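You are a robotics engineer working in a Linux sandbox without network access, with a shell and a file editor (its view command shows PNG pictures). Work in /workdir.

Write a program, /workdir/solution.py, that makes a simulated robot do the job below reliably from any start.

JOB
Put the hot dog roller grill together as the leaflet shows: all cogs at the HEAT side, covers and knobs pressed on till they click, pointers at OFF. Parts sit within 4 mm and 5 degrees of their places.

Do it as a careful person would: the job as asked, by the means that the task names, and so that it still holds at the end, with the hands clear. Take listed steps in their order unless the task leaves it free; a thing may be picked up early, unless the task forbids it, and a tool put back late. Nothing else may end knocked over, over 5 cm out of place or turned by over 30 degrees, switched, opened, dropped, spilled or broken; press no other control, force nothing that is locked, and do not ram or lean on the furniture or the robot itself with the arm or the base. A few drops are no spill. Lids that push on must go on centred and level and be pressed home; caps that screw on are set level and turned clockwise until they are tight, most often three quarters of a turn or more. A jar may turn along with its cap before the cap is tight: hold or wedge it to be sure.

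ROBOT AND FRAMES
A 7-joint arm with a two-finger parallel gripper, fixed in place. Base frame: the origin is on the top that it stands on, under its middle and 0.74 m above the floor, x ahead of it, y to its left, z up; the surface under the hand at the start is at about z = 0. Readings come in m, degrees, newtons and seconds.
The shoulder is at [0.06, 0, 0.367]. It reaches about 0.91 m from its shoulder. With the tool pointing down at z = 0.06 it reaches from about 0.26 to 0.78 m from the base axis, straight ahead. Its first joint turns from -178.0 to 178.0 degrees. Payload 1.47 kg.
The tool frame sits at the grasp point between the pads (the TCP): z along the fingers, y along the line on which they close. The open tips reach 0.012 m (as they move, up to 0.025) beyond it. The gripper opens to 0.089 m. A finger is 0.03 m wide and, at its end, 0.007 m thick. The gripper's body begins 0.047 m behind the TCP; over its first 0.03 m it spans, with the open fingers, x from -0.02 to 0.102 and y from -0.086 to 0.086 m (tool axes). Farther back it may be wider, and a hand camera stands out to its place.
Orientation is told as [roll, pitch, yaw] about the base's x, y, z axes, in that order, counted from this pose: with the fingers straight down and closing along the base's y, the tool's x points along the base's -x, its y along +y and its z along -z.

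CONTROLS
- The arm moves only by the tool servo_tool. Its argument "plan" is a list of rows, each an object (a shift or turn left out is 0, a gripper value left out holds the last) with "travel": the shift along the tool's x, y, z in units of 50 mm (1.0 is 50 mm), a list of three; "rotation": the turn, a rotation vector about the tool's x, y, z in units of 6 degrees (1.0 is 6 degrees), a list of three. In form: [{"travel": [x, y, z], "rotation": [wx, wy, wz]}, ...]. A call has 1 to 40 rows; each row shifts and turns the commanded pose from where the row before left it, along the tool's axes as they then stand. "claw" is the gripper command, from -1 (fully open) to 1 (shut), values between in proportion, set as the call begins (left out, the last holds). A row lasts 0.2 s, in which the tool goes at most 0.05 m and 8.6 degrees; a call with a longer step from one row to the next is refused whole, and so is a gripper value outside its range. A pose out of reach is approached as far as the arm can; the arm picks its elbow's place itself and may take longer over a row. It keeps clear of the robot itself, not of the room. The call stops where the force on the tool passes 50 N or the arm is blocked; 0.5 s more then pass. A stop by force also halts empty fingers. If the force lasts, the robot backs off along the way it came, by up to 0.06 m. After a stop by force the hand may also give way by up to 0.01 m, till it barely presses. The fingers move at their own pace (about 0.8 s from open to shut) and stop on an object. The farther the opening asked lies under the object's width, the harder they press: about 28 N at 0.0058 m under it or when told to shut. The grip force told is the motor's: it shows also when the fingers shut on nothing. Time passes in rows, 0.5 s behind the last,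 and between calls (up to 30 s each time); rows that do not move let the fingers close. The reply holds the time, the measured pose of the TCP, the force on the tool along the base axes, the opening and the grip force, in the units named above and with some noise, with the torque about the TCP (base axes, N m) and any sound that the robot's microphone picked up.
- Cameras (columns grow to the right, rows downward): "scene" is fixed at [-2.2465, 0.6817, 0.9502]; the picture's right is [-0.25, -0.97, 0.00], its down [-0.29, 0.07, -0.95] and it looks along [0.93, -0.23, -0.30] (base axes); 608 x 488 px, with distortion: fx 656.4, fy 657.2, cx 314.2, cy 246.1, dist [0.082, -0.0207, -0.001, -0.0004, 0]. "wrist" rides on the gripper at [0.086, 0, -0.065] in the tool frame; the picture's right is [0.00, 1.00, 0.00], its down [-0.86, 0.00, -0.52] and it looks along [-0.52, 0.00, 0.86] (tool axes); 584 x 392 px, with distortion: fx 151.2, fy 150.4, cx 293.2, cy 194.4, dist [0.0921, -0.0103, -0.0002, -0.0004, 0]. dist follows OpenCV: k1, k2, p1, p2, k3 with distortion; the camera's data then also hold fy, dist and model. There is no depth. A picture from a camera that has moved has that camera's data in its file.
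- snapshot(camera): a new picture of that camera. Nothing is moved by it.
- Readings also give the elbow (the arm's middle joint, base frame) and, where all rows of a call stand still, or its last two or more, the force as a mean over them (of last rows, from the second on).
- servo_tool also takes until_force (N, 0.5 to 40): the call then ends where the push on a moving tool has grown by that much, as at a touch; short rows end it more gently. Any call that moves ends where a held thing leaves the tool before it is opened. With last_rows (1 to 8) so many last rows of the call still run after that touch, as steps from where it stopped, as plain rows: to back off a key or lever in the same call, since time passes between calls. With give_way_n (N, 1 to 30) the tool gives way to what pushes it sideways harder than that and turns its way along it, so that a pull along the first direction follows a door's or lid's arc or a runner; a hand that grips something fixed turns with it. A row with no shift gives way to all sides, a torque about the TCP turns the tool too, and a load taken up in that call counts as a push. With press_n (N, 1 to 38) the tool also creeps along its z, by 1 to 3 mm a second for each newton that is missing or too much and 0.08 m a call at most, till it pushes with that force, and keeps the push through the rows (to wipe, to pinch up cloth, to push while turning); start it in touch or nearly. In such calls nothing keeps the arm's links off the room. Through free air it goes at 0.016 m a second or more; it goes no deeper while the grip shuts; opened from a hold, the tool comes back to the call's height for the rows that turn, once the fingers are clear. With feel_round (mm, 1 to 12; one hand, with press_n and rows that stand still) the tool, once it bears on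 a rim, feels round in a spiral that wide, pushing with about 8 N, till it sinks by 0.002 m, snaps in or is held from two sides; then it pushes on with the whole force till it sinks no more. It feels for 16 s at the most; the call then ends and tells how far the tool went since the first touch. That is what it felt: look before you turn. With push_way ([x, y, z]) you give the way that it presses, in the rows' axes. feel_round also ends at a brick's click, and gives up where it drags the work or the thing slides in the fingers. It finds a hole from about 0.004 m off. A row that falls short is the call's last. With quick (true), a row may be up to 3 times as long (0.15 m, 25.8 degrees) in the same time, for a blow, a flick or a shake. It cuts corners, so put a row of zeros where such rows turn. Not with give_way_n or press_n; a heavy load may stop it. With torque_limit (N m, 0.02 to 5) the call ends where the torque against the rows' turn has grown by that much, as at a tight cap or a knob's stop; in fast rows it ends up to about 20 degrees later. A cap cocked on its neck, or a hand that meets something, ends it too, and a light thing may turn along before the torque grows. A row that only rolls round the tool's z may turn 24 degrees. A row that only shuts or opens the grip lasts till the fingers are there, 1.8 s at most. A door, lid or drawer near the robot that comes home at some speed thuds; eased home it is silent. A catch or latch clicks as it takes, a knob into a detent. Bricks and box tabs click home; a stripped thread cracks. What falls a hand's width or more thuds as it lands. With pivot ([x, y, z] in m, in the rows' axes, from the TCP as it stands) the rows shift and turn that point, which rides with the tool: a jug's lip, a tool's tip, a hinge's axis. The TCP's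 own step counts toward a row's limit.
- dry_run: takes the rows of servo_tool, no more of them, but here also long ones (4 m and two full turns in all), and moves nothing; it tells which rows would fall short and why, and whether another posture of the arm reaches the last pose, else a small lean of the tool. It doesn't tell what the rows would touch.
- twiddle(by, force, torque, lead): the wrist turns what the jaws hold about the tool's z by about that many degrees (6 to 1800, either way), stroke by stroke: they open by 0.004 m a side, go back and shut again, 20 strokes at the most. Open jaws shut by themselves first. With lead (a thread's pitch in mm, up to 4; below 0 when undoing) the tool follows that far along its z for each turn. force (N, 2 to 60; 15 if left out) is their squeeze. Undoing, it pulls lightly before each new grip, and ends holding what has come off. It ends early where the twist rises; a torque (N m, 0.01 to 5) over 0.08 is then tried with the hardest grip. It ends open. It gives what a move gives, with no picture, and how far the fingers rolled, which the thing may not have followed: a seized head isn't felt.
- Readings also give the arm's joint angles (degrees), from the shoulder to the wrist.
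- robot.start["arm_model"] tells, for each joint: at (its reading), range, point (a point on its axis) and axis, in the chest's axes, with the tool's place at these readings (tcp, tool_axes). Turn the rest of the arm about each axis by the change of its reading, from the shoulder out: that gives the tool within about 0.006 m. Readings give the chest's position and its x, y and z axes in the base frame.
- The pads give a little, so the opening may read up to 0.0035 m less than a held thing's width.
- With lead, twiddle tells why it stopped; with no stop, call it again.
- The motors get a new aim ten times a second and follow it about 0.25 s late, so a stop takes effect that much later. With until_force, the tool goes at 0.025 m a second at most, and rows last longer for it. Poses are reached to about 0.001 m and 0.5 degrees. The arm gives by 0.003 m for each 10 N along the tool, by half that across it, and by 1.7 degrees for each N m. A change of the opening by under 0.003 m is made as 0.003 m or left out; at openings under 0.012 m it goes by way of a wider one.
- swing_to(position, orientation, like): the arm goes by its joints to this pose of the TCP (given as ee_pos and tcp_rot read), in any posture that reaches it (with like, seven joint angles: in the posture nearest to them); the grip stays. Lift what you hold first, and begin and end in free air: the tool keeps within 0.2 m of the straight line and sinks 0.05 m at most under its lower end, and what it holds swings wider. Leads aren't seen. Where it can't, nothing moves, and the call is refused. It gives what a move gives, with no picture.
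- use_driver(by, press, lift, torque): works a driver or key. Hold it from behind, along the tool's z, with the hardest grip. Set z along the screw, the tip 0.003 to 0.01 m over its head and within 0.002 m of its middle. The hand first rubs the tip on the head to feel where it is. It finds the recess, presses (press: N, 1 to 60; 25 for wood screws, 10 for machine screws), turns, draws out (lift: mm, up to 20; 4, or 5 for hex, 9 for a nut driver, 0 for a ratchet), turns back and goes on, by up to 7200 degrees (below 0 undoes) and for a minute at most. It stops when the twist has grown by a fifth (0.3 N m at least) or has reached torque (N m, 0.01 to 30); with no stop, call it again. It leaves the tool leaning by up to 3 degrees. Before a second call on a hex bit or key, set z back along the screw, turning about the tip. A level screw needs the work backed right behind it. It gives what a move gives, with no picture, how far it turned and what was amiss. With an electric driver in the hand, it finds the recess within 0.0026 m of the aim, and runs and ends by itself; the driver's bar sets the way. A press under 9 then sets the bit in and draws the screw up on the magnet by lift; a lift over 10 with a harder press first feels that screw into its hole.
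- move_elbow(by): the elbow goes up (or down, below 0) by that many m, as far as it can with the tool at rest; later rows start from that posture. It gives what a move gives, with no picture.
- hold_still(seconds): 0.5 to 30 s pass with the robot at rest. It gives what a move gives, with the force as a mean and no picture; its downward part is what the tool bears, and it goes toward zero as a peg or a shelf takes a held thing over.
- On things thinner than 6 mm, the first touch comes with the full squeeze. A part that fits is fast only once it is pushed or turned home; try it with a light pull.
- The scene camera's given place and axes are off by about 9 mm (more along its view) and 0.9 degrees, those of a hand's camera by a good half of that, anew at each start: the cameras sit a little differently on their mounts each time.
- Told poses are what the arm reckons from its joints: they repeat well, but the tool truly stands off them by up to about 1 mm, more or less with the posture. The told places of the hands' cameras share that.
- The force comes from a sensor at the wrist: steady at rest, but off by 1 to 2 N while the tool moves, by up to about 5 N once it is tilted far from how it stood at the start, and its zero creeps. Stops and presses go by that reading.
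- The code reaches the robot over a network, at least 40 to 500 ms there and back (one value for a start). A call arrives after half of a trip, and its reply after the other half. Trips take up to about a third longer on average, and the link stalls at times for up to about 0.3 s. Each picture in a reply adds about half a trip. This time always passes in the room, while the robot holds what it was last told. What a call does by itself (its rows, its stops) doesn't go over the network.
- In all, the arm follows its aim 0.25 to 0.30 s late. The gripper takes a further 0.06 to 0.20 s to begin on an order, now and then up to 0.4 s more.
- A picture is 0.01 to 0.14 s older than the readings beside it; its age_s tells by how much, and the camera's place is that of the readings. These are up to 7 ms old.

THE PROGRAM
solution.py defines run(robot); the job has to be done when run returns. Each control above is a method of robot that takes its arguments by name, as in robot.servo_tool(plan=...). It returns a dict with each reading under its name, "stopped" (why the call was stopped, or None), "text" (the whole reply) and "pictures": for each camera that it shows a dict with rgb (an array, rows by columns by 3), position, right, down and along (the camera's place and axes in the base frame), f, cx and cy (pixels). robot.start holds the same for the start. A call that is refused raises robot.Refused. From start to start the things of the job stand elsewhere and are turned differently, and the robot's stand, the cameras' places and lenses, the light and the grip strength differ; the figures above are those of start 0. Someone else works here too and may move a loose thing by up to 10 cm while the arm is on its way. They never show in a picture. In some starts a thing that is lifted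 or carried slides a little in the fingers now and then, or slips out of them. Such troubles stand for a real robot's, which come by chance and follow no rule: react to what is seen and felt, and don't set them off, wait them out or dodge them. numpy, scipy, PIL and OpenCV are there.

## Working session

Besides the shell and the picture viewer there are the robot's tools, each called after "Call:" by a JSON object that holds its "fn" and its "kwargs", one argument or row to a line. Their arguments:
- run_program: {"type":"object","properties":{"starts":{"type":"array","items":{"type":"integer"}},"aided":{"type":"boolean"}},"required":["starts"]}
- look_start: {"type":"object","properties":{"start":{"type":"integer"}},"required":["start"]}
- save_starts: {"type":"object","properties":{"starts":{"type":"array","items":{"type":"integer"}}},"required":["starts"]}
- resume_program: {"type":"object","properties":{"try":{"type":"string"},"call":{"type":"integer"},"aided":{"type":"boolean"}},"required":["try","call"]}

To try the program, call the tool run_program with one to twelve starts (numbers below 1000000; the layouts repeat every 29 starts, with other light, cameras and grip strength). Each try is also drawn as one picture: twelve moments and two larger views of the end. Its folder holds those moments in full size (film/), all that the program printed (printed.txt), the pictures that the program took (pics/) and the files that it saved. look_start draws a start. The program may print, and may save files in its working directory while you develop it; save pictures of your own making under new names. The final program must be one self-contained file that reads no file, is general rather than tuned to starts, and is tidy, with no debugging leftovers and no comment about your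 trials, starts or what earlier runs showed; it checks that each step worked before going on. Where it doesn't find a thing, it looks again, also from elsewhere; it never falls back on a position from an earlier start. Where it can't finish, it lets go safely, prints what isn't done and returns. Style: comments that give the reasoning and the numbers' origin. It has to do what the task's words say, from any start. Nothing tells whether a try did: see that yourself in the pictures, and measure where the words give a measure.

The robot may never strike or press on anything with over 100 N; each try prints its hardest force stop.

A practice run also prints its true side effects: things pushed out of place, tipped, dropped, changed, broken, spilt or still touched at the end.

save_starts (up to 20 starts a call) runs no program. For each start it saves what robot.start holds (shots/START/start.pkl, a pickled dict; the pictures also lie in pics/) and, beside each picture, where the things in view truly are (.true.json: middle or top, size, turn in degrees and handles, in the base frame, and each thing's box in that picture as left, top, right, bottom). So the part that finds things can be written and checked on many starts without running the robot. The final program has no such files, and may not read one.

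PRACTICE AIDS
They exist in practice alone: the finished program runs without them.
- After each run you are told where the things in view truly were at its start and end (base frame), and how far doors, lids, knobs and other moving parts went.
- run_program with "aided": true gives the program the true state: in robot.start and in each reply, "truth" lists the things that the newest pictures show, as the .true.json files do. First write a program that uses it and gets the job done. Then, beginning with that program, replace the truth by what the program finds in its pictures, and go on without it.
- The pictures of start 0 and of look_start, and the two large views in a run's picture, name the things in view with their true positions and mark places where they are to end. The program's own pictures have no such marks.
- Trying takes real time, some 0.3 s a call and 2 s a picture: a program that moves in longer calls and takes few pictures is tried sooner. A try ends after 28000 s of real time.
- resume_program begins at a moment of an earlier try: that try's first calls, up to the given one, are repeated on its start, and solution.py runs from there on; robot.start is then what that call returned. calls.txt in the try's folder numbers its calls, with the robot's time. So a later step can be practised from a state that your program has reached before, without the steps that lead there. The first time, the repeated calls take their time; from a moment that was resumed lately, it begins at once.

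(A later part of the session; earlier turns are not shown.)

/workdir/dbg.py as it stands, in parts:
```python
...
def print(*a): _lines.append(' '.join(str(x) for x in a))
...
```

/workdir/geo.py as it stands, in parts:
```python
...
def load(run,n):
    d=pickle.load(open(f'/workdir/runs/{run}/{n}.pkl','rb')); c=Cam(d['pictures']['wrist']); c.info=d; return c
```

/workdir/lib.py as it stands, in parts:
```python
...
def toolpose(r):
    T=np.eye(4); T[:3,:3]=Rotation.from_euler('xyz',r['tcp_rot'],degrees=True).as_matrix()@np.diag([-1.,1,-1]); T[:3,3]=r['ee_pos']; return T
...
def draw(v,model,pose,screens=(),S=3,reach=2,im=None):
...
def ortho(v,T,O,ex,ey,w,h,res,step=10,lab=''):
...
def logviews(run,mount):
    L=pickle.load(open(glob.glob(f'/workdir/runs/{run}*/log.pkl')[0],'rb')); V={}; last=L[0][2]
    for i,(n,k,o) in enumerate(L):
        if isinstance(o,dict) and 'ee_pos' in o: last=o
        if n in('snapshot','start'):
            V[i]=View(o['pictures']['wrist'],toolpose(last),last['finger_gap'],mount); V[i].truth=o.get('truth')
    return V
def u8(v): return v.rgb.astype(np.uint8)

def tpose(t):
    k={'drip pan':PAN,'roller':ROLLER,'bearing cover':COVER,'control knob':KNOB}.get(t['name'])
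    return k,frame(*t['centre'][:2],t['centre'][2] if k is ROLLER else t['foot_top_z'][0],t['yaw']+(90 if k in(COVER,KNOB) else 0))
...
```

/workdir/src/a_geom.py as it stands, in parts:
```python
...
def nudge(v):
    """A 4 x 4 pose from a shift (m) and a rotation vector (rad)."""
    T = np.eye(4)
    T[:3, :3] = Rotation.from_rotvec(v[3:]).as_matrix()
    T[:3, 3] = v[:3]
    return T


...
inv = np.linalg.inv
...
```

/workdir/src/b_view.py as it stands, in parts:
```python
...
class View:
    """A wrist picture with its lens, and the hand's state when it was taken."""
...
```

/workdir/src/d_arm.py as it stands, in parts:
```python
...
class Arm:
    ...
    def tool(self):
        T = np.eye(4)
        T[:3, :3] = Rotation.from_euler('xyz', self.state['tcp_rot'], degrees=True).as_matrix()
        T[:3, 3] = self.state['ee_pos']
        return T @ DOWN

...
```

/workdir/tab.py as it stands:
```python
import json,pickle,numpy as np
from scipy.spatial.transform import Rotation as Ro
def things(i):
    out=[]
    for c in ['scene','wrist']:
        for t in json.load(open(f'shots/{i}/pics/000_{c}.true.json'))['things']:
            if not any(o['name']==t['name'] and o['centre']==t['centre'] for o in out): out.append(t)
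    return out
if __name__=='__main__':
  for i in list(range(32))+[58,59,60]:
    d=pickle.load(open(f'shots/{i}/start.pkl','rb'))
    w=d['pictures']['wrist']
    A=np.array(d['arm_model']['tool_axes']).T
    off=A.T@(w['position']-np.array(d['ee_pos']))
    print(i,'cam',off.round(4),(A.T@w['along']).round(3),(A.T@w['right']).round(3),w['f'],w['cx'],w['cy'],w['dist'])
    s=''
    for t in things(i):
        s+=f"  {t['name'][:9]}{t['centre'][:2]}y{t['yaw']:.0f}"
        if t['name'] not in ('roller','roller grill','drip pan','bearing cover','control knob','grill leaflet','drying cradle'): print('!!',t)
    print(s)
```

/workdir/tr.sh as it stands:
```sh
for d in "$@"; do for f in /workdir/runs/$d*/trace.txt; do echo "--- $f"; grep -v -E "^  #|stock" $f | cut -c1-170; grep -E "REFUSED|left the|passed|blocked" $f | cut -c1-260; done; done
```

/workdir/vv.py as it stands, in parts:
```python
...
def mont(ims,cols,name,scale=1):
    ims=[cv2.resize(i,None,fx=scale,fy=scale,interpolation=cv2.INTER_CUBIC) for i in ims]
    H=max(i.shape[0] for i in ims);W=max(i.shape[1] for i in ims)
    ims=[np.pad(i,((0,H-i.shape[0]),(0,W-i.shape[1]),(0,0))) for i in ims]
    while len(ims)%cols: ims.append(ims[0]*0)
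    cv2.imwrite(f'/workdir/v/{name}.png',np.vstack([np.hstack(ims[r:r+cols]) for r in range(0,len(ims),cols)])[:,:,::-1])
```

```bash
cd /workdir && sh tr.sh 016; ls runs/016_start30 runs/016_start30/pics | head -80; cat tp.py
```

```text
--- /workdir/runs/016_start30/trace.txt
grill [ 0.27083949 -0.21911124] -86.21812241566762 0.8737300435413643 [ 0.00568676 -0.00132669  0.00066251] [-0.26184433  0.32956453 -0.3784007 ]
== drip pan [0.   0.03]
  refind drip pan [0.1 1.5 0. ] 0.2 0.99 TRUE[-1.9 -0.1 0.0] yaw-0.1 tilt0
  refind drip pan [0.1 0.2 0. ] -0.1 0.93 TRUE[-2.0 -0.4 -0.0] yaw0.0 tilt0
  grip [-0.6 -0.5  0.3] [ 0.4 -0.1 -0.4] 0.84 TRUE[2.5 0.1 -0.3] yaw-0.3 tilt0
  grip [ 0.5  0.1 -0.5] [ 0.2 -0.   0. ] 0.33 TRUE[0.6 -0.1 5.3] yaw0.3 tilt2
  check grill [-0.5 -0.4  0. ] 0.01 0.96
  grip [0.1 0.  0.3] [-0.1 -0.1 -0. ] 0.31 TRUE[1.0 -0.6 5.2] yaw0.3 tilt2
  local grill [-0.  -0.8  0.5] -0.06 1.0
  touch at 1.2
  RESULT drip pan False [ 0.3 -0.2  0.3] 0.4 0.31 TRUE[0.9 0.2 0.0] yaw0.2 tilt0
== roller [0.0003 0.102 ]
  refind roller [-0.8 -2.2 -1.7] -0.8 0.58 TRUE[0.8 2.5 2.1] yaw0.5 tilt3
  refind roller [ 0.6 -0.2  1. ] 0.1 0.55 TRUE[0.2 2.7 1.1] yaw0.5 tilt3
  grip [-0.3  0.   0. ] [0. 0. 0.] 0.08 TRUE[1.0 -0.8 -1.1] yaw0.5 tilt2
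  grip [ 0.3  0.  -0. ] [ 0. -0. -0.] 0.19 TRUE[0.7 -1.0 -1.4] yaw0.1 tilt2
  check grill [ 0.4 -0.4  0. ] -0.02 0.96
  grip [0.1 0.  0. ] [ 0.  0. -0.] 0.04 TRUE[-0.1 -0.6 -1.2] yaw0.1 tilt2
  local grill [ 0.1 -0.5  0.5] 0.0 0.95
  touch at 8.6
  grip [0.1 0.  0. ] [ 0. -0.  0.] 0.09 TRUE[0.1 -0.3 -1.2] yaw0.1 tilt2
  local grill [ 0.1 -0.6  0.6] -0.01 0.95
  touch at -0.9
  RESULT roller False [-1.3 -0.1 -0.6] -0.1 0.39 TRUE[-0.7 -0.6 0.0] yaw0.2 tilt4
== roller [0.0003 0.066 ]
  refind roller [-0.9 -2.  -8.1] -0.4 0.64 TRUE[-0.1 -0.4 7.8] yaw0.0 tilt3
  refind roller [-2.6  0.1  2.1] 0.2 0.53 TRUE[2.6 -0.4 5.7] yaw-0.1 tilt3
  grip [-0.1 -0.   0. ] [-0. -0. -0.] 0.17 TRUE[3.4 -0.8 -5.7] yaw-0.1 tilt3
  grip [-0.7  0.  -0. ] [ 0. -0. -0.] 0.09 TRUE[3.6 -0.7 -4.8] yaw0.2 tilt7
  check grill [-0.1 -0.5  0. ] -0.0 0.95
  grip [-0.9 -0.   0. ] [-0.  0.  0.] 0.12 TRUE[3.9 -0.7 -5.0] yaw0.3 tilt7
  local grill [-0.2 -0.3  0.5] -0.01 0.97
  touch at 9.4
  grip [-0.2 -0.   0. ] [-0. -0. -0.] 0.08 TRUE[4.4 -1.0 -5.2] yaw0.6 tilt8
  local grill [-0.3 -0.3  0.5] 0.01 0.96
  touch at 9.1
  grip [-0.8 -0.  -0. ] [ 0. -0. -0.] 0.05 TRUE[5.5 -0.8 -4.0] yaw0.3 tilt9
  local grill [-0.3 -0.3  0.5] 0.02 0.97
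  touch at 13.2
TROUBLE roller: the roller does not go in
cpu 20.127833746
runs/016_start30:
cal.pkl
calls.txt
film
film.png
log.pkl
pics
printed.txt
solution.py
trace.txt

runs/016_start30/pics:
000_scene.json
000_scene.png
000_wrist.json
000_wrist.png
005_wrist.json
005_wrist.png
008_wrist.json
008_wrist.png
013_wrist.json
013_wrist.png
017_wrist.json
017_wrist.png
021_wrist.json
021_wrist.png
024_wrist.json
024_wrist.png
028_wrist.json
028_wrist.png
035_wrist.json
035_wrist.png
039_wrist.json
039_wrist.png
044_wrist.json
044_wrist.png
053_wrist.json
053_wrist.png
055_wrist.json
055_wrist.png
061_wrist.json
061_wrist.png
070_wrist.json
070_wrist.png
073_wrist.json
073_wrist.png
078_wrist.json
078_wrist.png
087_wrist.json
087_wrist.png
089_wrist.json
089_wrist.png
094_wrist.json
094_wrist.png
101_wrist.json
101_wrist.png
109_wrist.json
109_wrist.png
113_wrist.json
113_wrist.png
117_wrist.json
117_wrist.png
125_wrist.json
125_wrist.png
127_wrist.json
127_wrist.png
132_wrist.json
132_wrist.png
137_wrist.json
137_wrist.png
from lib import *
from tab import things
import time
STEPS=[(PAN,frame(0,.03,.05))]+[(ROLLER,frame(0,y*MM,.086)) for y in (102,66,30,-6,-42)]+[(COVER,frame(x,.03,.1,90)) for x in (-.12,.12)]+[(KNOB,frame(x,-.108,.0504,90)) for x in (-.085,.085)]
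class FakeGround(Ground):
    def __init__(s,T):
        s.cell=0.004; s.origin=np.array([0.25,0])-0.9; a=np.arange(-0.9,0.9,0.004); x,y=np.meshgrid(0.25+a,a,indexing='ij'); s.points=np.dstack([x,y,0*x+0.01])
        s.bare=np.ones(x.shape,bool)
        for t in T:
            h=np.array(t['size'])/2; s.bare&=distance(s.points,frame(*t['centre'][:2],0.01,t['yaw']),np.array([-h,h]))>0
        s.bare&=distance(s.points,frame(z=-0.07),STAND[0])>0
def fakeroom(T):
    room=Room.__new__(Room); room.ground=FakeGround(T); room.off_table=np.zeros(room.ground.bare.shape)
    g=[t for t in T if t['name']=='roller grill'][0]; room.grill=frame(*g['centre'][:2],0,g['yaw'])
    l=[t for t in T if t['name']=='grill leaflet']
    room.leaflet=(frame(*l[0]['centre'][:2],0,l[0]['yaw']) if l else room.grill@(frame(0,0.28) if g['yaw']>-130 else frame(yaw=90)@frame(0,0.28)))@LEAFLET_FACE
    room.loose=[tpose(t) for t in T if tpose(t)[0]]; room.placed=[]
    return room
if __name__=='__main__':
  for i in map(int,sys.argv[1:]):
    T=things(i)
    if not any(t['name']=='roller grill' for t in T): print(i,'no grill'); continue
    room=fakeroom(T); s=f'{i}:'; t0=time.time()
    for kind,goal in STEPS:
        ways=ways_in(room,kind,goal)
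        c=[(best_way(room,kind,p,ways),p) for k,p in room.loose if k is kind]
        if not c: s+=f' [{kind.name[-4:]} none {len(ways)}]'; room.placed.append((kind,goal)); continue
        (cost,g,end),p=min(c,key=lambda w:w[0][0])
        if cost==np.inf:
            try: g,spot=way_round(room,kind,p,ways); s+=f' [{kind.name[-4:]} PARK {stance(p@g)[[0,4,5]].round(2)} {polar(spot)[0]:.2f}]'; B=spot@g; end=goal
            except Trouble as e: s+=f' [{kind.name[-4:]} FAIL {len(ways)}]'; room.loose=[l for l in room.loose if l[1] is not p]; continue
        else: s+=f' {cost:.1f}'+(f'<{stance(p@g)[4]:.0f},{stance(p@g)[5]:.0f};{stance(room.grill@end@g)[4]:.0f},{stance(room.grill@end@g)[5]:.0f},z{g[2,3]*1000:.0f}>' if cost>9 else ''); B=room.grill@end@g
        room.loose=[l for l in room.loose if l[1] is not p]
        A=p@g; pts=np.vstack([hand_points(kind.width),apply(inv(g),filled(kind.bulk,0.02))])
        try: w=route(room,raised(A,CARRY-A[2,3]),raised(B,CARRY-B[2,3]),pts); s+='' if len(w)==1 else f'(r{polar(w[0])[0]:.2f}z{w[0][2,3]:.2f})'
        except Trouble: s+='(BLOCKED)'
        room.placed.append((kind,end))
    print(s,f'{time.time()-t0:.0f}s',flush=True)
```

View /workdir/start0/pics/000_scene.png

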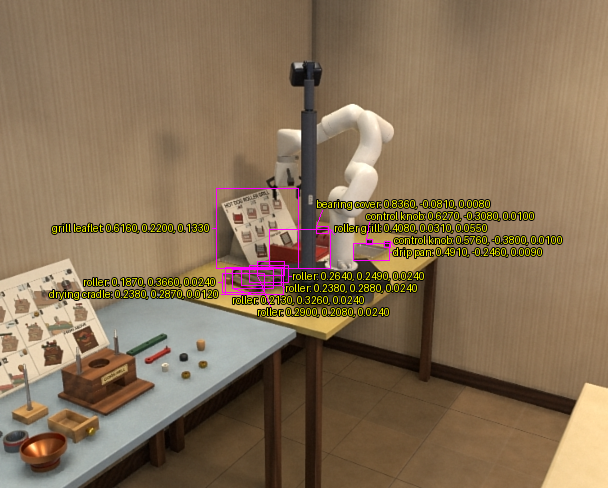

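```bash
cd /workdir && cat vv.py && cat > t12.py <<'E'
from lib import *
G,m=pickle.load(open('runs/016_start30/cal.pkl','rb')); V=logviews('016_start30',m)
print(list(V))
ims=[]
for i in (109,113,117,125,127,137):
    ims.append(cv2.resize(u8(V[i]),None,fx=1.4,fy=1.4,interpolation=cv2.INTER_CUBIC))
mont(ims,2,'r1')
E
python3 t12.py
```

```text
import pickle,cv2,numpy as np,sys
def pic(run,n): return pickle.load(open(f'runs/{run}/{n}.pkl','rb'))['pictures']['wrist']
def mont(ims,cols,name,scale=1):
    ims=[cv2.resize(i,None,fx=scale,fy=scale,interpolation=cv2.INTER_CUBIC) for i in ims]
    H=max(i.shape[0] for i in ims);W=max(i.shape[1] for i in ims)
    ims=[np.pad(i,((0,H-i.shape[0]),(0,W-i.shape[1]),(0,0))) for i in ims]
    while len(ims)%cols: ims.append(ims[0]*0)
    cv2.imwrite(f'/workdir/v/{name}.png',np.vstack([np.hstack(ims[r:r+cols]) for r in range(0,len(ims),cols)])[:,:,::-1])
[0, 4, 7, 11, 14, 17, 20, 23, 29, 32, 36, 43, 45, 50, 57, 60, 64, 71, 73, 77, 82, 89, 92, 96, 103, 105, 109, 113]Traceback (most recent call last):
  File "/workdir/t12.py", line 6, in <module>
    ims.append(cv2.resize(u8(V[i]),None,fx=1.4,fy=1.4,interpolation=cv2.INTER_CUBIC))
                             ~^^^
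KeyError: 117
```

```bash
cd /workdir && sed -i 's/(109,113,117,125,127,137)/(89,92,96,103,105,113)/' t12.py && python3 t12.py
```

```text
[0, 4, 7, 11, 14, 17, 20, 23, 29, 32, 36, 43, 45, 50, 57, 60, 64, 71, 73, 77, 82, 89, 92, 96, 103, 105, 109, 113]
```

View /workdir/v/r1.png

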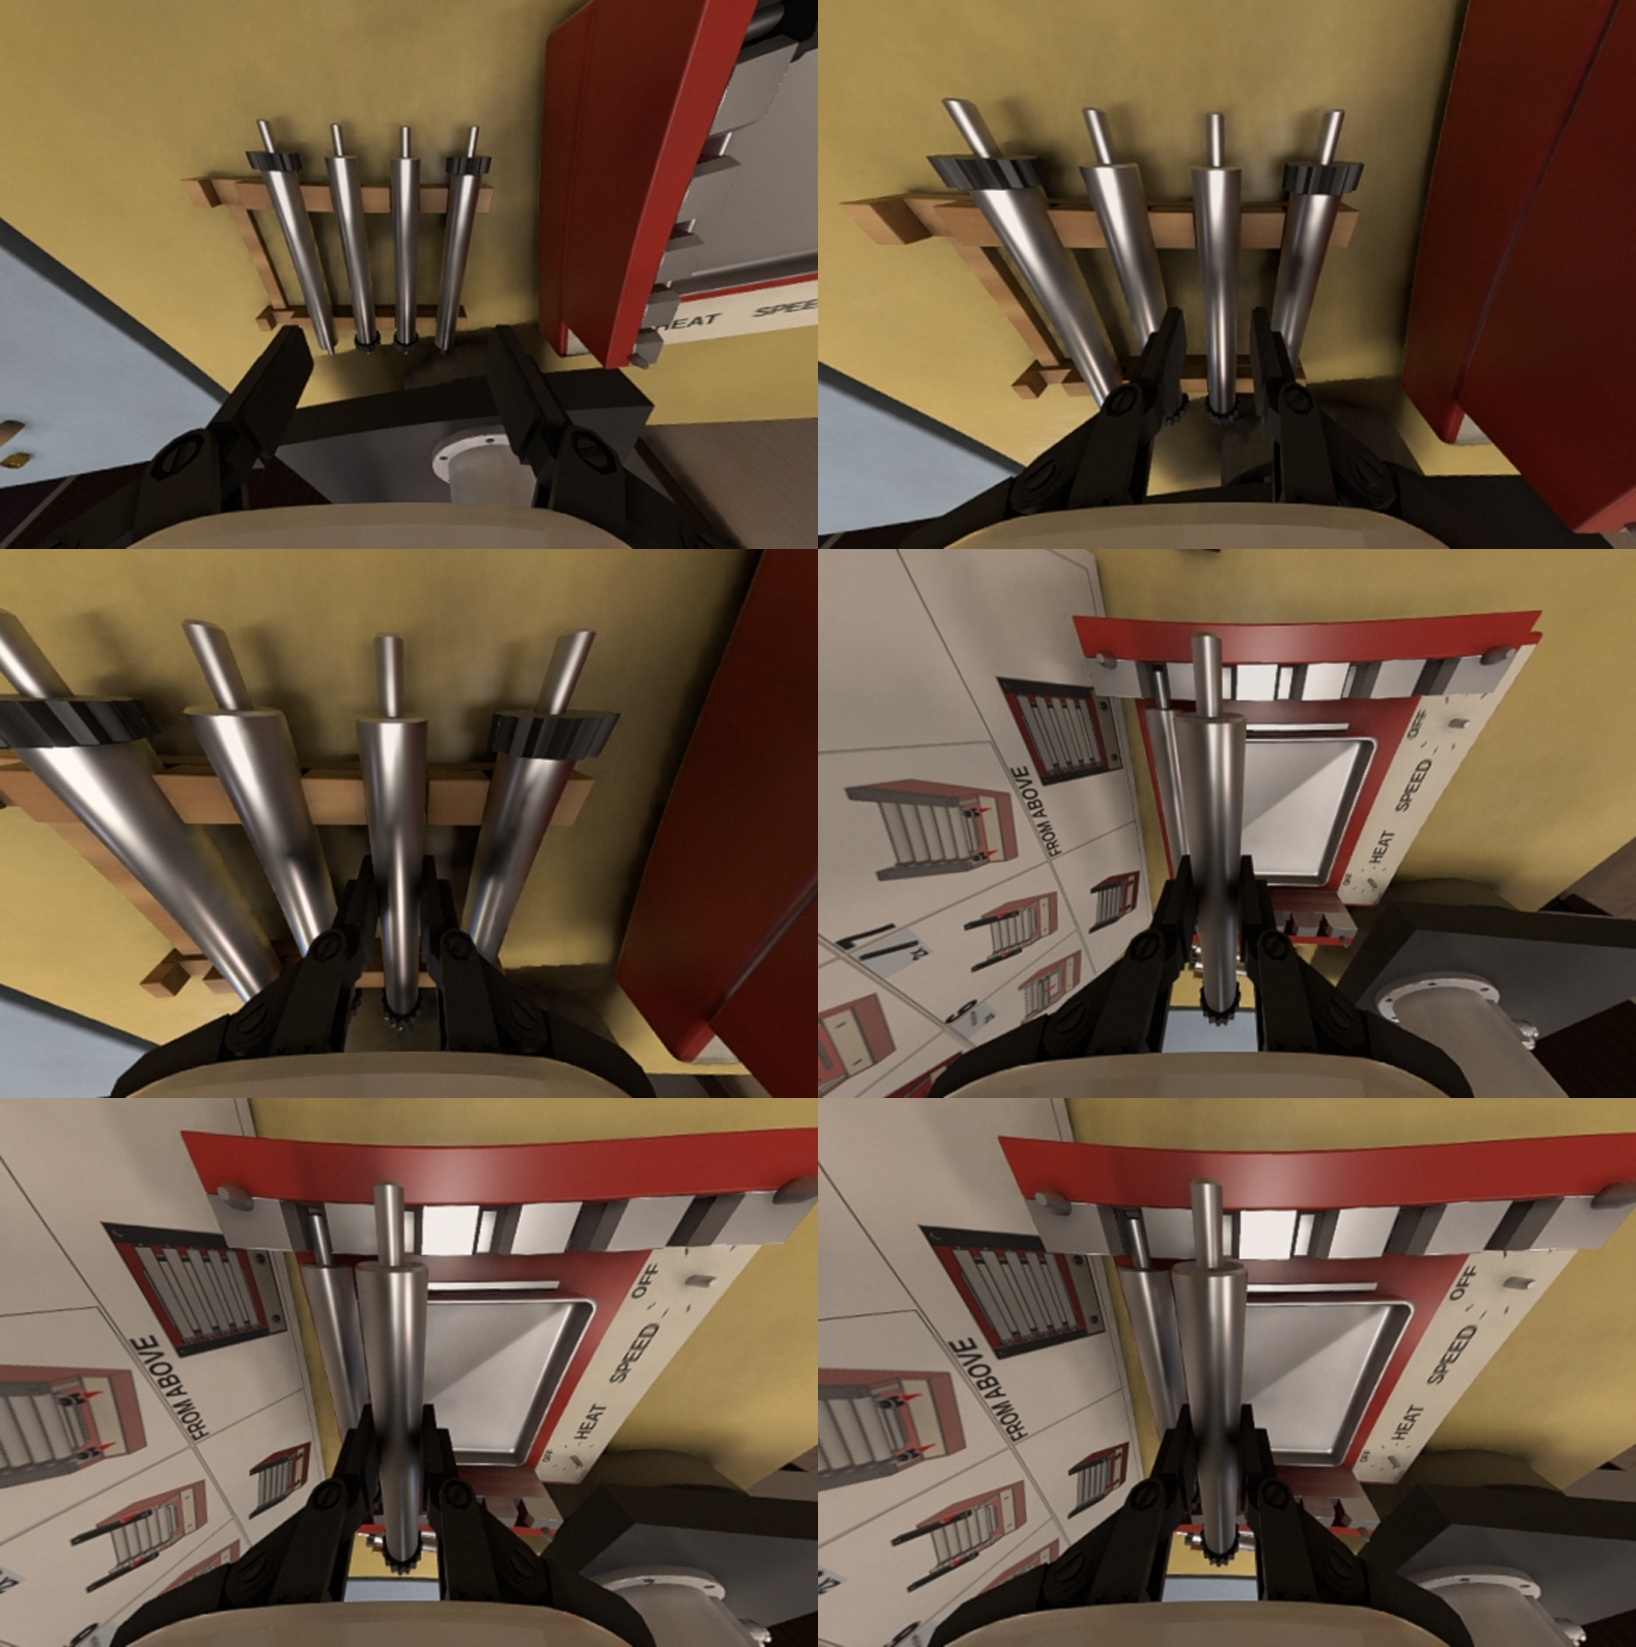

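```bash
cd /workdir && grep -E "^  #(6[2-9]|7[0-9]|8[0-2]|9[3-9]|10[0-9]|11[0-9]) " runs/016_start30/trace.txt | cut -c1-215 | grep -v snap | sed 's/ q\[.*\]//' ; python3 - <<'E'
import pickle
L=pickle.load(open('/workdir/runs/016_start30/log.pkl','rb'))
for i in (60,64,71,73,77,82):
    for t in L[i][2]['truth']:
        if t['name']=='roller' and abs(t['centre'][2]-0.024)>0.002: print(i,t)
E
```

```text
  #62 servo plan=8 until=5 t91 [312.1 177.2 41.2] [0.0 0.0 165.7] F[-0.2 0.0 0.0] M[-0.01 -0.02 -0.01] g35.5  
  #63 servo plan=1 claw=1.0 t92 [312.3 177.6 41.3] [0.0 0.0 165.8] F[0.5 1.1 0.3] M[0.02 -0.01 0.02] g22.8  
  #65 servo plan=7 t94 [312.1 177.0 60.8] [0.0 0.0 165.7] F[-0.3 0.0 -1.3] M[-0.01 -0.07 -0.01] g22.8  
  #66 servo plan=6 t96 [312.4 176.9 174.9] [0.0 0.0 165.7] F[-0.2 -0.1 -1.3] M[-0.01 -0.06 -0.01] g22.8  
  #67 swing  t98 [410.5 -5.4 174.7] [0.3 -0.1 129.8] F[-0.2 0.2 -1.2] M[-0.07 -0.05 0.00] g22.8  
  #68 swing  t100 [375.2 -234.2 175.6] [0.1 0.2 94.2] F[-0.3 -0.1 -1.3] M[-0.03 -0.04 -0.01] g22.8  
  #69 servo plan=3 t102 [374.1 -235.0 175.2] [0.1 0.2 94.2] F[-0.3 0.0 -1.2] M[-0.05 -0.05 -0.01] g22.8  
  #70 servo plan=3 t103 [374.1 -234.9 175.1] [0.1 0.2 94.2] F[-0.3 0.0 -1.2] M[-0.04 -0.05 -0.01] g22.8  
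  #72 servo plan=4 t105 [374.5 -234.6 138.3] [0.1 0.2 94.2] F[-0.2 -0.1 -1.1] M[-0.03 -0.02 0.00] g22.8  
  #74 servo plan=3 t106 [374.2 -234.5 136.0] [0.1 0.2 94.2] F[-0.1 0.0 -1.2] M[-0.04 -0.02 0.00] g22.8  
  #75 servo plan=21 until=5 t110 [374.0 -235.3 113.5] [0.2 0.6 93.7] F[-1.8 -1.0 0.1] M[-0.13 0.02 -0.05] g22.8 stopped in row 15: TOUCH 
  #76 servo plan=3 t111 [374.7 -233.5 138.0] [-0.1 -0.5 94.2] F[-0.2 -0.1 -1.4] M[-0.03 -0.01 -0.01] g22.8  
  #78 servo plan=3 t112 [374.4 -233.6 135.6] [-0.1 -0.5 94.2] F[0.0 0.0 -1.2] M[-0.04 0.00 0.00] g22.8  
  #79 servo plan=20 until=5 t116 [372.8 -233.8 104.1] [-0.2 -0.7 94.0] F[-1.8 -0.5 -1.1] M[-0.03 0.01 -0.20] g22.8 stopped in row 18: TOUCH 
  #80 servo plan=1 claw=0.37 t117 [374.1 -233.3 104.0] [-0.2 -0.7 94.5] F[-0.1 -0.1 0.0] M[0.00 -0.01 0.00] g28.1  
  #81 servo plan=7 t119 [373.9 -233.8 149.2] [-0.2 -0.7 94.5] F[-0.1 0.0 -0.1] M[-0.02 0.00 -0.01] g28.1  
  #93 servo plan=3 t136 [276.9 41.1 66.3] [-0.1 -0.1 166.3] F[0.1 -0.1 0.0] M[0.01 0.02 0.00] g36.0  
  #94 servo plan=9 until=5 t138 [277.2 41.2 36.5] [0.0 -0.1 166.3] F[0.0 -0.3 0.1] M[0.03 0.01 0.00] g36.0  
  #95 servo plan=1 claw=1.0 t139 [277.2 41.2 36.5] [0.0 -0.1 166.2] F[-0.4 0.1 1.5] M[0.00 -0.07 0.00] g22.8  
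  #97 servo plan=6 t141 [277.5 41.0 56.3] [0.0 0.0 166.3] F[-0.1 -0.2 -1.3] M[0.01 -0.03 -0.01] g22.8  
  #98 servo plan=6 t143 [276.7 40.8 175.6] [-0.1 0.0 166.3] F[-0.2 -0.1 -1.4] M[-0.01 -0.05 0.00] g22.8  
  #99 swing  t144 [343.9 -75.7 175.3] [0.0 -0.1 130.1] F[0.1 0.0 -1.1] M[-0.03 0.01 -0.02] g22.8  
  #100 swing  t146 [338.6 -237.8 174.9] [0.1 0.0 93.9] F[-0.3 -0.3 -1.4] M[0.00 -0.04 0.00] g22.3  
  #101 servo plan=3 t147 [339.1 -237.3 175.5] [0.1 0.0 93.9] F[-0.1 -0.2 -1.3] M[-0.02 -0.01 -0.01] g22.3  
  #102 servo plan=3 t148 [339.1 -237.3 175.5] [0.1 0.0 93.9] F[-0.2 -0.1 -1.1] M[-0.03 -0.02 0.00] g22.3  
  #104 servo plan=4 t149 [339.1 -238.0 138.3] [0.1 0.0 93.8] F[-0.1 -0.2 -1.2] M[-0.02 -0.01 0.00] g22.3  
  #106 servo plan=3 t151 [338.0 -238.3 135.9] [0.1 0.0 93.8] F[0.0 0.0 -1.3] M[-0.04 0.01 -0.01] g22.3  
  #107 servo plan=20 until=5 t154 [338.8 -238.3 114.1] [0.2 0.3 94.0] F[-0.3 -0.1 -1.0] M[-0.06 -0.02 -0.01] g22.3 stopped in row 14: TOUCH 
  #108 servo plan=3 t155 [338.7 -238.8 138.0] [0.0 -0.3 93.5] F[-0.2 -0.2 -1.4] M[-0.03 -0.02 -0.01] g22.3  
  #110 servo plan=3 t156 [338.5 -238.9 135.4] [0.0 -0.3 93.5] F[-0.2 -0.1 -1.4] M[-0.02 -0.03 -0.01] g22.3  
  #111 servo plan=21 until=5 t160 [338.2 -238.4 113.8] [-0.2 0.0 93.8] F[-0.3 0.0 -1.3] M[-0.02 -0.03 -0.01] g22.3 stopped in row 14: TOUCH 
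  #112 servo plan=3 t161 [339.0 -239.5 138.1] [0.0 -0.4 93.8] F[-0.1 -0.3 -1.4] M[0.01 -0.01 -0.02] g22.3  
  #114 servo plan=3 t162 [338.3 -240.2 135.3] [0.0 -0.4 93.8] F[-0.1 -0.2 -1.4] M[-0.01 -0.02 0.00] g22.3  
  #115 servo plan=21 until=5 t165 [338.3 -240.5 117.9] [0.0 -0.1 93.6] F[-0.3 -0.2 -1.4] M[0.00 -0.04 0.00] g22.3 stopped in row 12: TOUCH 
  #116 servo plan=4 t167 [338.2 -240.6 174.8] [-0.2 -0.7 93.6] F[-0.3 -0.3 -1.3] M[0.01 -0.04 -0.02] g22.3  
  #117 swing  t171 [59.6 -274.6 175.6] [0.1 -0.1 -89.9] F[-0.1 -0.3 -1.4] M[0.06 -0.01 -0.01] g22.3  
  #118 servo plan=3 t172 [59.8 -274.7 175.6] [0.1 -0.1 -89.8] F[0.0 -0.3 -1.4] M[0.06 0.00 -0.01] g22.3  
  #119 servo plan=6 t174 [60.0 -274.7 96.9] [-0.2 0.0 -89.8] F[-0.1 -0.2 -1.5] M[0.05 0.00 -0.01] g22.3  {'out of reach, approached as far as the arm can': 'row 4 (row 4: joint 7 at its en
71 {'name': 'roller', 'centre': [0.373, -0.214, 0.158], 'size': [0.238, 0.032, 0.032], 'yaw': -86.0, 'tilt': 2, 'foot_top_z': [0.141, 0.174]}
73 {'name': 'roller', 'centre': [0.373, -0.213, 0.121], 'size': [0.238, 0.032, 0.032], 'yaw': -86.0, 'tilt': 2, 'foot_top_z': [0.104, 0.138]}
77 {'name': 'roller', 'centre': [0.373, -0.212, 0.121], 'size': [0.238, 0.032, 0.032], 'yaw': -86.0, 'tilt': 2, 'foot_top_z': [0.104, 0.138]}
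82 {'name': 'roller', 'centre': [0.372, -0.212, 0.086], 'size': [0.238, 0.032, 0.032], 'yaw': -86.0, 'tilt': 4, 'foot_top_z': [0.069, 0.103]}
```

```bash
cd /workdir && python3 - <<'E'
from lib import *
L=pickle.load(open('/workdir/runs/016_start30/log.pkl','rb'))
print(L[75][2]['text'])
aim=toolpose(L[0][2])
for i,(n,k,o) in enumerate(L[1:],1):
    if n=='servo_tool':
        for r in k['plan']:
            aim=aim@nudge(np.r_[np.array(r['travel'])*0.05,np.radians(np.array(r.get('rotation',[0,0,0]))*6)])
    elif n=='swing_to' and not isinstance(o,str): aim=toolpose({'tcp_rot':k['orientation'],'ee_pos':k['position']})
    else: continue
    T=toolpose(o)
    if o['stopped']: aim=T
    if i>22: print(i,n[:5],len(k.get('plan',[])),((T-aim)[:3,3]*1000).round(1),Rotation.from_matrix(T[:3,:3]@aim[:3,:3].T).as_rotvec(degrees=True).round(2),'STOP' if o['stopped'] else '',end=' | ' if i%2 else '\n')
E
```

```text
time_s: 109.5
ee_pos: [0.374, -0.2353, 0.1135]
tcp_rot: [0.2, 0.6, 93.7]
force: [-1.8, -1.0, 0.1]
moment: [-0.13, 0.02, -0.05]
finger_gap: 0.0228
grasp_force: 27.8
joint angles: [-18.4, 11.8, -17.1, 145.4, 7.3, 23.3, 44.4]
elbow: [0.1591, -0.049, 0.6441]
joints allow a turn about the tool's z of: [170.0, -270.0]
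chest position: [0.0, -0.0, 0.367]
chest axes: [[1.0, 0.0, 0.0], [0.0, 1.0, 0.0], [0.0, 0.0, 1.0]]
stopped in row 15: the force on the tool changed by as much as was asked; the commanded pose now lies on the row's line, as far along as the tool got
24 swing 0 [-0.4 -0.7  0. ] [ 0.07 -0.07  0.03] 
25 swing 0 [-0.4 -0.2  0.3] [0.   0.   0.22]  | 26 servo 3 [-0.3 -0.1  0.2] [-0.17  0.1   0.22] 
27 servo 4 [-0.1  0.5  0.1] [-0.17  0.1   0.22]  | 28 servo 1 [-0.1  0.5  0.3] [-0.17  0.1   0.22] 
30 servo 1 [-0.1  0.5  0.2] [-0.17  0.1   0.22] 
31 servo 5 [-0.2  0.2 -0.2] [-0.17  0.1   0.03]  | 33 servo 3 [-0.2 -0.3  0.6] [-0.17  0.1   0.13]  | 34 servo 8 [ 0.1 -0.5  0.4] [-0.17  0.1   0.13] 
35 servo 1 [ 0.2 -0.4  0.3] [-0.17  0.1   0.13]  | 37 servo 7 [ 0.3 -0.3  0.3] [-0.07  0.27  0.13]  | 38 servo 7 [0.3 0.  0.3] [ 0.04 -0.14  0.13] 
39 swing 0 [-0.   0.5 -0.5] [-0.02  0.19  0.04]  | 40 swing 0 [-0.  -0.2 -0.2] [0.05 0.06 0.06] 
41 servo 3 [ 0.3 -0.7 -0.4] [ 0.05  0.06 -0.04]  | 42 servo 3 [ 0.3 -0.7 -0.4] [ 0.05  0.06 -0.04] 
44 servo 5 [-0.4  0.2  0.2] [ 0.11 -0.17 -0.07] 
46 servo 3 [ 0.6 -0.   0.2] [ 0.19 -0.07  0.01] 
47 servo 11 [0. 0. 0.] [0. 0. 0.] STOP | 48 servo 1 [-0.1  0.2  0. ] [-0.22  0.39 -0.  ] 
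49 servo 7 [-0.3  0.2  0.5] [-0.22  0.39 -0.  ]  | 51 servo 4 [0.  0.3 0.3] [-0.22  0.39 -0.  ]  | 52 swing 0 [0.3 0.1 0.1] [-0.21 -0.02  0.03] 
53 swing 0 [-0.3  0.6  0.1] [-0.19  0.05  0.06]  | 54 servo 3 [-0.   0.1  0.1] [-0.07  0.12 -0.04] 
55 servo 4 [-0.2  0.2 -0.1] [-0.07  0.12 -0.04]  | 56 servo 1 [-0.2  0.2 -0.2] [-0.07  0.12 -0.04] 
58 servo 1 [-0.2  0.2 -0.2] [-0.07  0.12 -0.04] 
59 servo 5 [-0.2 -0.  -0.2] [-0.1   0.02  0.24]  | 61 servo 3 [ 0.1 -0.5  0. ] [0.   0.   0.16]  | 62 servo 8 [-0.3  0.3  0.3] [0.   0.   0.16] 
63 servo 1 [-0.1  0.7  0.4] [0.   0.   0.26]  | 65 servo 7 [-0.3  0.1 -0.1] [0.   0.   0.16]  | 66 servo 6 [-0.  -0.  -0.1] [0.   0.   0.16] 
67 swing 0 [ 0.1 -0.3 -0.3] [-0.12  0.29  0.01]  | 68 swing 0 [0.5 0.4 0.6] [-0.21  0.09  0.16] 
69 servo 3 [-0.6 -0.4  0.2] [-0.21  0.09  0.16]  | 70 servo 3 [-0.6 -0.3  0.1] [-0.21  0.09  0.16] 
72 servo 4 [-0.2 -0.3 -0.1] [-0.21  0.09  0.16] 
74 servo 3 [ 0.1 -0.1  0.1] [-0.21  0.09  0.16] 
75 servo 21 [0. 0. 0.] [0. 0. 0.] STOP | 76 servo 3 [ 0.   0.7 -0.4] [ 0.51 -0.06  0.16] 
78 servo 3 [ 0.3  0.7 -0.4] [ 0.51 -0.06  0.17] 
79 servo 20 [0. 0. 0.] [0. 0. 0.] STOP | 80 servo 1 [ 1.3  0.5 -0.1] [0.  0.  0.5] 
81 servo 7 [1.1 0.  0.1] [0.  0.  0.5]  | 83 servo 3 [1.1 1.  0.1] [0.  0.  0.5]  | 84 swing 0 [-0.  -1.  -0.4] [-0.06  0.04  0.02] 
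85 servo 8 [ 0.4  0.  -0.2] [-0.1   0.02 -0.07]  | 86 servo 3 [ 0.4 -0.1 -0.2] [-0.1   0.02 -0.07] 
87 servo 4 [ 0.4 -0.2  0.2] [-0.1   0.02 -0.17]  | 88 servo 1 [ 0.4 -0.2  0.2] [-0.1   0.02 -0.17] 
90 servo 1 [ 0.4 -0.2  0.1] [-0.1   0.02 -0.17] 
91 servo 5 [ 0.4  0.5 -0. ] [ 0.12  0.07 -0.17]  | 93 servo 3 [-0.1  0.3  0. ] [0.12 0.07 0.16]  | 94 servo 9 [0.2 0.4 0.2] [0.02 0.1  0.16] 
95 servo 1 [0.2 0.4 0.2] [0.02 0.1  0.06]  | 97 servo 6 [0.5 0.2 0. ] [0.   0.   0.16]  | 98 servo 6 [-0.3  0.   0.6] [ 0.1  -0.02  0.16] 
99 swing 0 [ 0.4 -0.3  0.3] [0.03 0.04 0.11]  | 100 swing 0 [-0.1 -0.6 -0.1] [-0.11  0.09  0.06] 
101 servo 3 [ 0.4 -0.1  0.5] [-0.11  0.09  0.06]  | 102 servo 3 [ 0.4 -0.1  0.5] [-0.11  0.09  0.06] 
104 servo 4 [ 0.4 -0.   0.1] [-0.11  0.09 -0.04] 
106 servo 3 [-0.5  0.4  0.2] [-0.11  0.09 -0.03] 
107 servo 20 [0. 0. 0.] [0. 0. 0.] STOP | 108 servo 3 [-0.1  0.1 -0.2] [ 0.2   0.01 -0.34] 
110 servo 3 [ 0.  -0.  -0.3] [ 0.2   0.01 -0.36] 
111 servo 21 [0. 0. 0.] [0. 0. 0.] STOP | 112 servo 3 [ 0.2 -0.4 -0.1] [ 0.3   0.02 -0.04] 
114 servo 3 [-0.2 -0.6 -0.4] [ 0.3   0.02 -0.07] 
115 servo 21 [0. 0. 0.] [0. 0. 0.] STOP | 116 servo 4 [-0.1 -0.1 -0.2] [ 0.61 -0.16 -0.  ] 
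117 swing 0 [0.1 0.5 0.6] [ 0.   -0.1   0.04]  | 118 servo 3 [0.3 0.4 0.6] [ 0.   -0.1   0.14] 
119 servo 6 [ 0.5  0.4 23.7] [0.1  0.2  0.14]  | 
```

```bash
cd /workdir && cat > t12.py <<'E'
from lib import *
G,m=pickle.load(open('runs/016_start30/cal.pkl','rb')); V=logviews('016_start30',m)
ims=[]
for i,c in ((57,(0.306,0.199)),(60,(0.306,0.199)),(89,(0.27,0.06)),(92,(0.27,0.06))):
    v=V[i]; t=min((t for t in v.truth if t['name']=='roller'),key=lambda t:np.hypot(*(np.array(t['centre'][:2])-v.tool[:2,3])))
    k,p=tpose(t); print(t)
    im=draw(v,k.edges,p,S=4); ims.append(im[250:1400,900:1450])
    w=View.__new__(View); w.__dict__=dict(v.__dict__); w.rgb=np.dstack([v.channels['warmth']*2.5+40]*3)
    ims.append(draw(w,k.edges,p,S=4)[250:1400,1000:1350])
cv2.imwrite('v/r1.png',np.hstack(ims)[:,:,::-1][::,::].copy() if 0 else cv2.resize(np.hstack(ims)[:,:,::-1],None,fx=.55,fy=.55,interpolation=cv2.INTER_AREA))
E
python3 t12.py
```

```text
{'name': 'roller', 'centre': [0.292, 0.185, 0.024], 'size': [0.238, 0.032, 0.032], 'yaw': -14.0, 'tilt': 3, 'foot_top_z': [0.007, 0.04]}
{'name': 'roller', 'centre': [0.292, 0.185, 0.024], 'size': [0.238, 0.032, 0.032], 'yaw': -14.0, 'tilt': 3, 'foot_top_z': [0.007, 0.04]}
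{'name': 'roller', 'centre': [0.258, 0.045, 0.024], 'size': [0.238, 0.032, 0.032], 'yaw': -14.0, 'tilt': 3, 'foot_top_z': [0.007, 0.04]}
{'name': 'roller', 'centre': [0.258, 0.045, 0.024], 'size': [0.238, 0.032, 0.032], 'yaw': -14.0, 'tilt': 3, 'foot_top_z': [0.007, 0.04]}
```

View /workdir/v/r1.png

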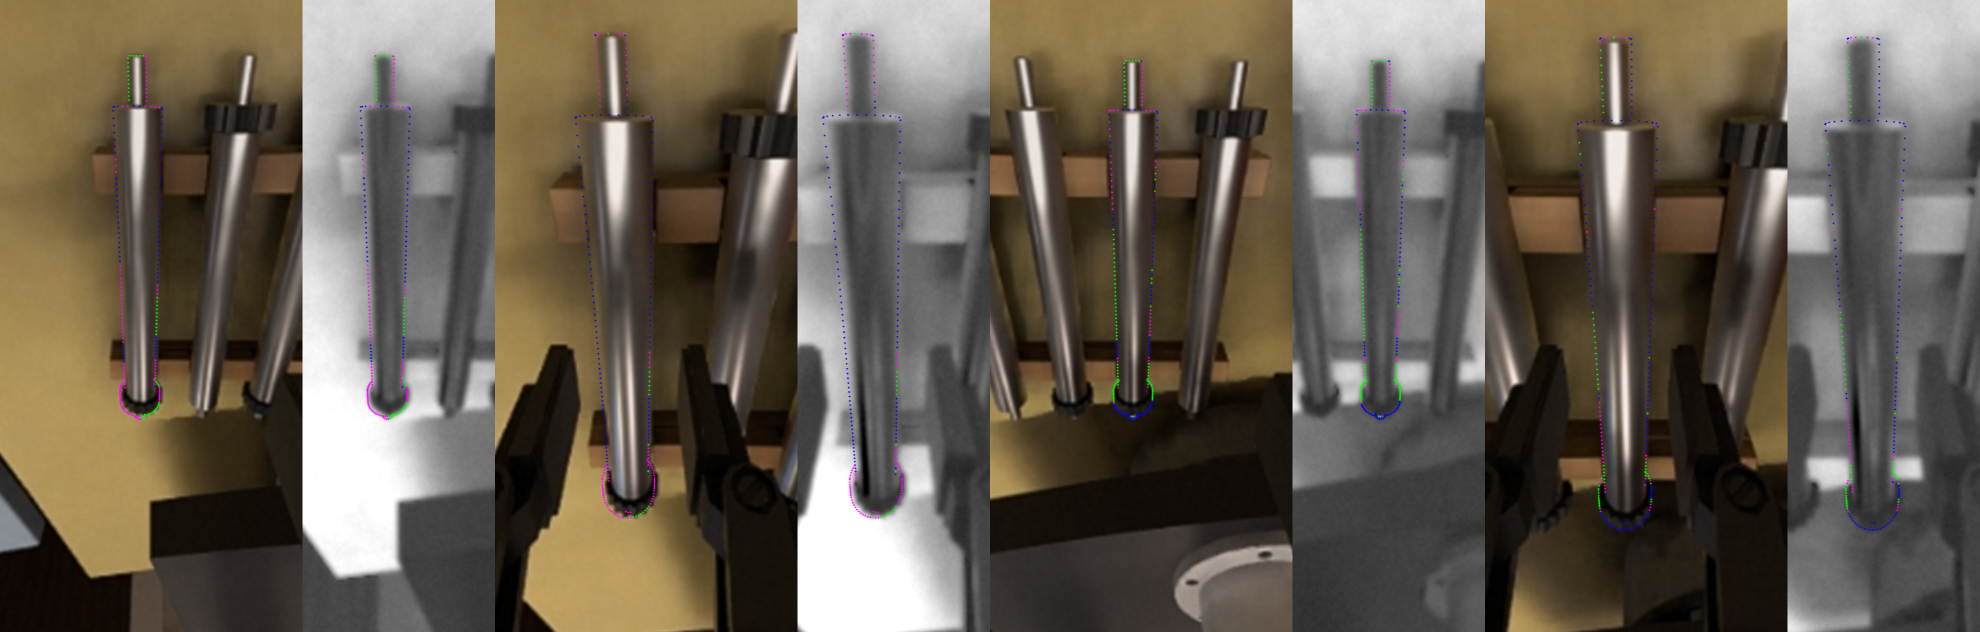

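```bash
cd /workdir && cat > t12.py <<'E'
from lib import *
G,m=pickle.load(open('runs/016_start30/cal.pkl','rb')); V=logviews('016_start30',m)
ims=[]
for i,c in ((57,(0.306,0.199)),(60,(0.306,0.199)),(89,(0.27,0.06)),(92,(0.27,0.06)),(96,0),(103,0),(105,0)):
    v=V[i]; t=min((t for t in v.truth if t['name']=='roller'),key=lambda t:np.hypot(*(np.array(t['centre'][:2])-v.tool[:2,3])))
    k,p=tpose(t)
    r,g,b=v.rgb.transpose(2,0,1)
    ch=150*np.log((r+g+16)/(2*b+16))
    w=View.__new__(View); w.__dict__=dict(v.__dict__); w.rgb=np.dstack([ch*1.5]*3); w.channels=dict(v.channels,warmth=ch)
    ims.append(draw(w,k.edges,p,S=4)[150:1400,960:1380])
cv2.imwrite('v/r1.png',cv2.resize(np.hstack(ims)[:,:,::-1],None,fx=.62,fy=.62,interpolation=cv2.INTER_AREA))
E
python3 t12.py
```

```text
(no output)
```

View /workdir/v/r1.png

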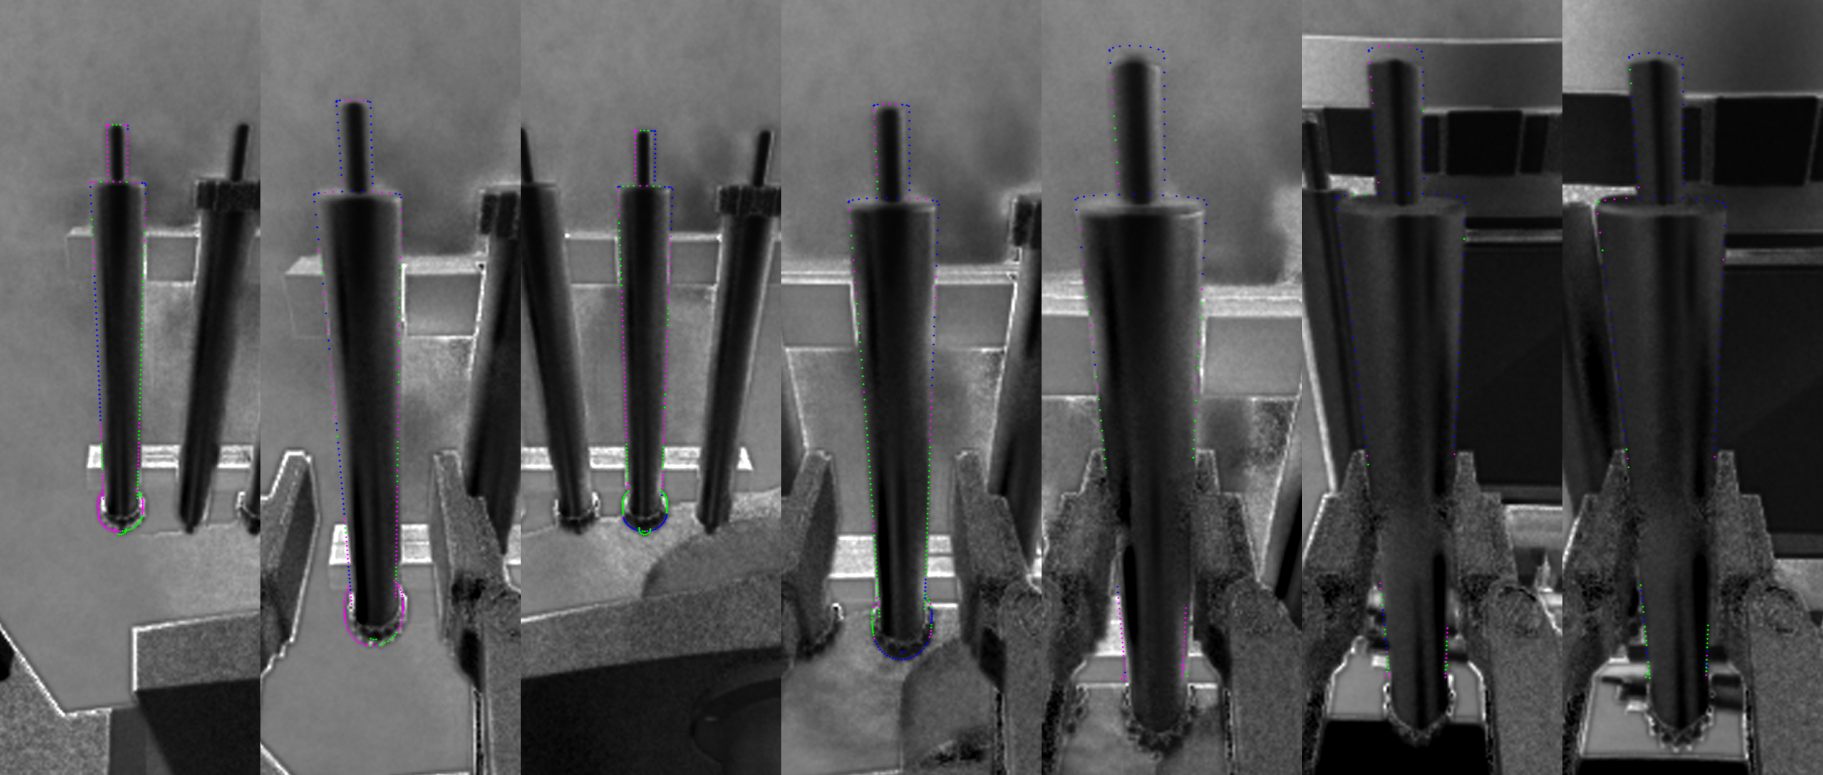

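```bash
cd /workdir && cat > t12.py <<'E'
from lib import *
G,m=pickle.load(open('runs/016_start30/cal.pkl','rb')); V=logviews('016_start30',m)
ims=[]
for i in (64,71,73,77,96,103,105,113):
    v=V[i]; t=min((t for t in v.truth if t['name']=='roller'),key=lambda t:np.linalg.norm((np.array(t['centre'])-v.tool[:3,3])))
    k,p=tpose(t)
    ims.append(ortho(v,p,(125,20,9),(0,-1,0),(-1,0,0),40,45,0.1,5,str(i)))
    print(i,(inv(v.tool)@p)[:3,3].round(4))
mont(ims,4,'r1')
E
python3 t12.py
```

```text
64 [-0.021  -0.0003  0.0173]
71 [-0.021  -0.0005  0.017 ]
73 [-0.0217 -0.0001  0.0172]
77 [-0.0214  0.0002  0.0172]
96 [-0.0188 -0.0003  0.0125]
103 [-0.0193 -0.0002  0.0135]
105 [-0.02   -0.0003  0.0133]
113 [-0.0194 -0.0003  0.0142]
```

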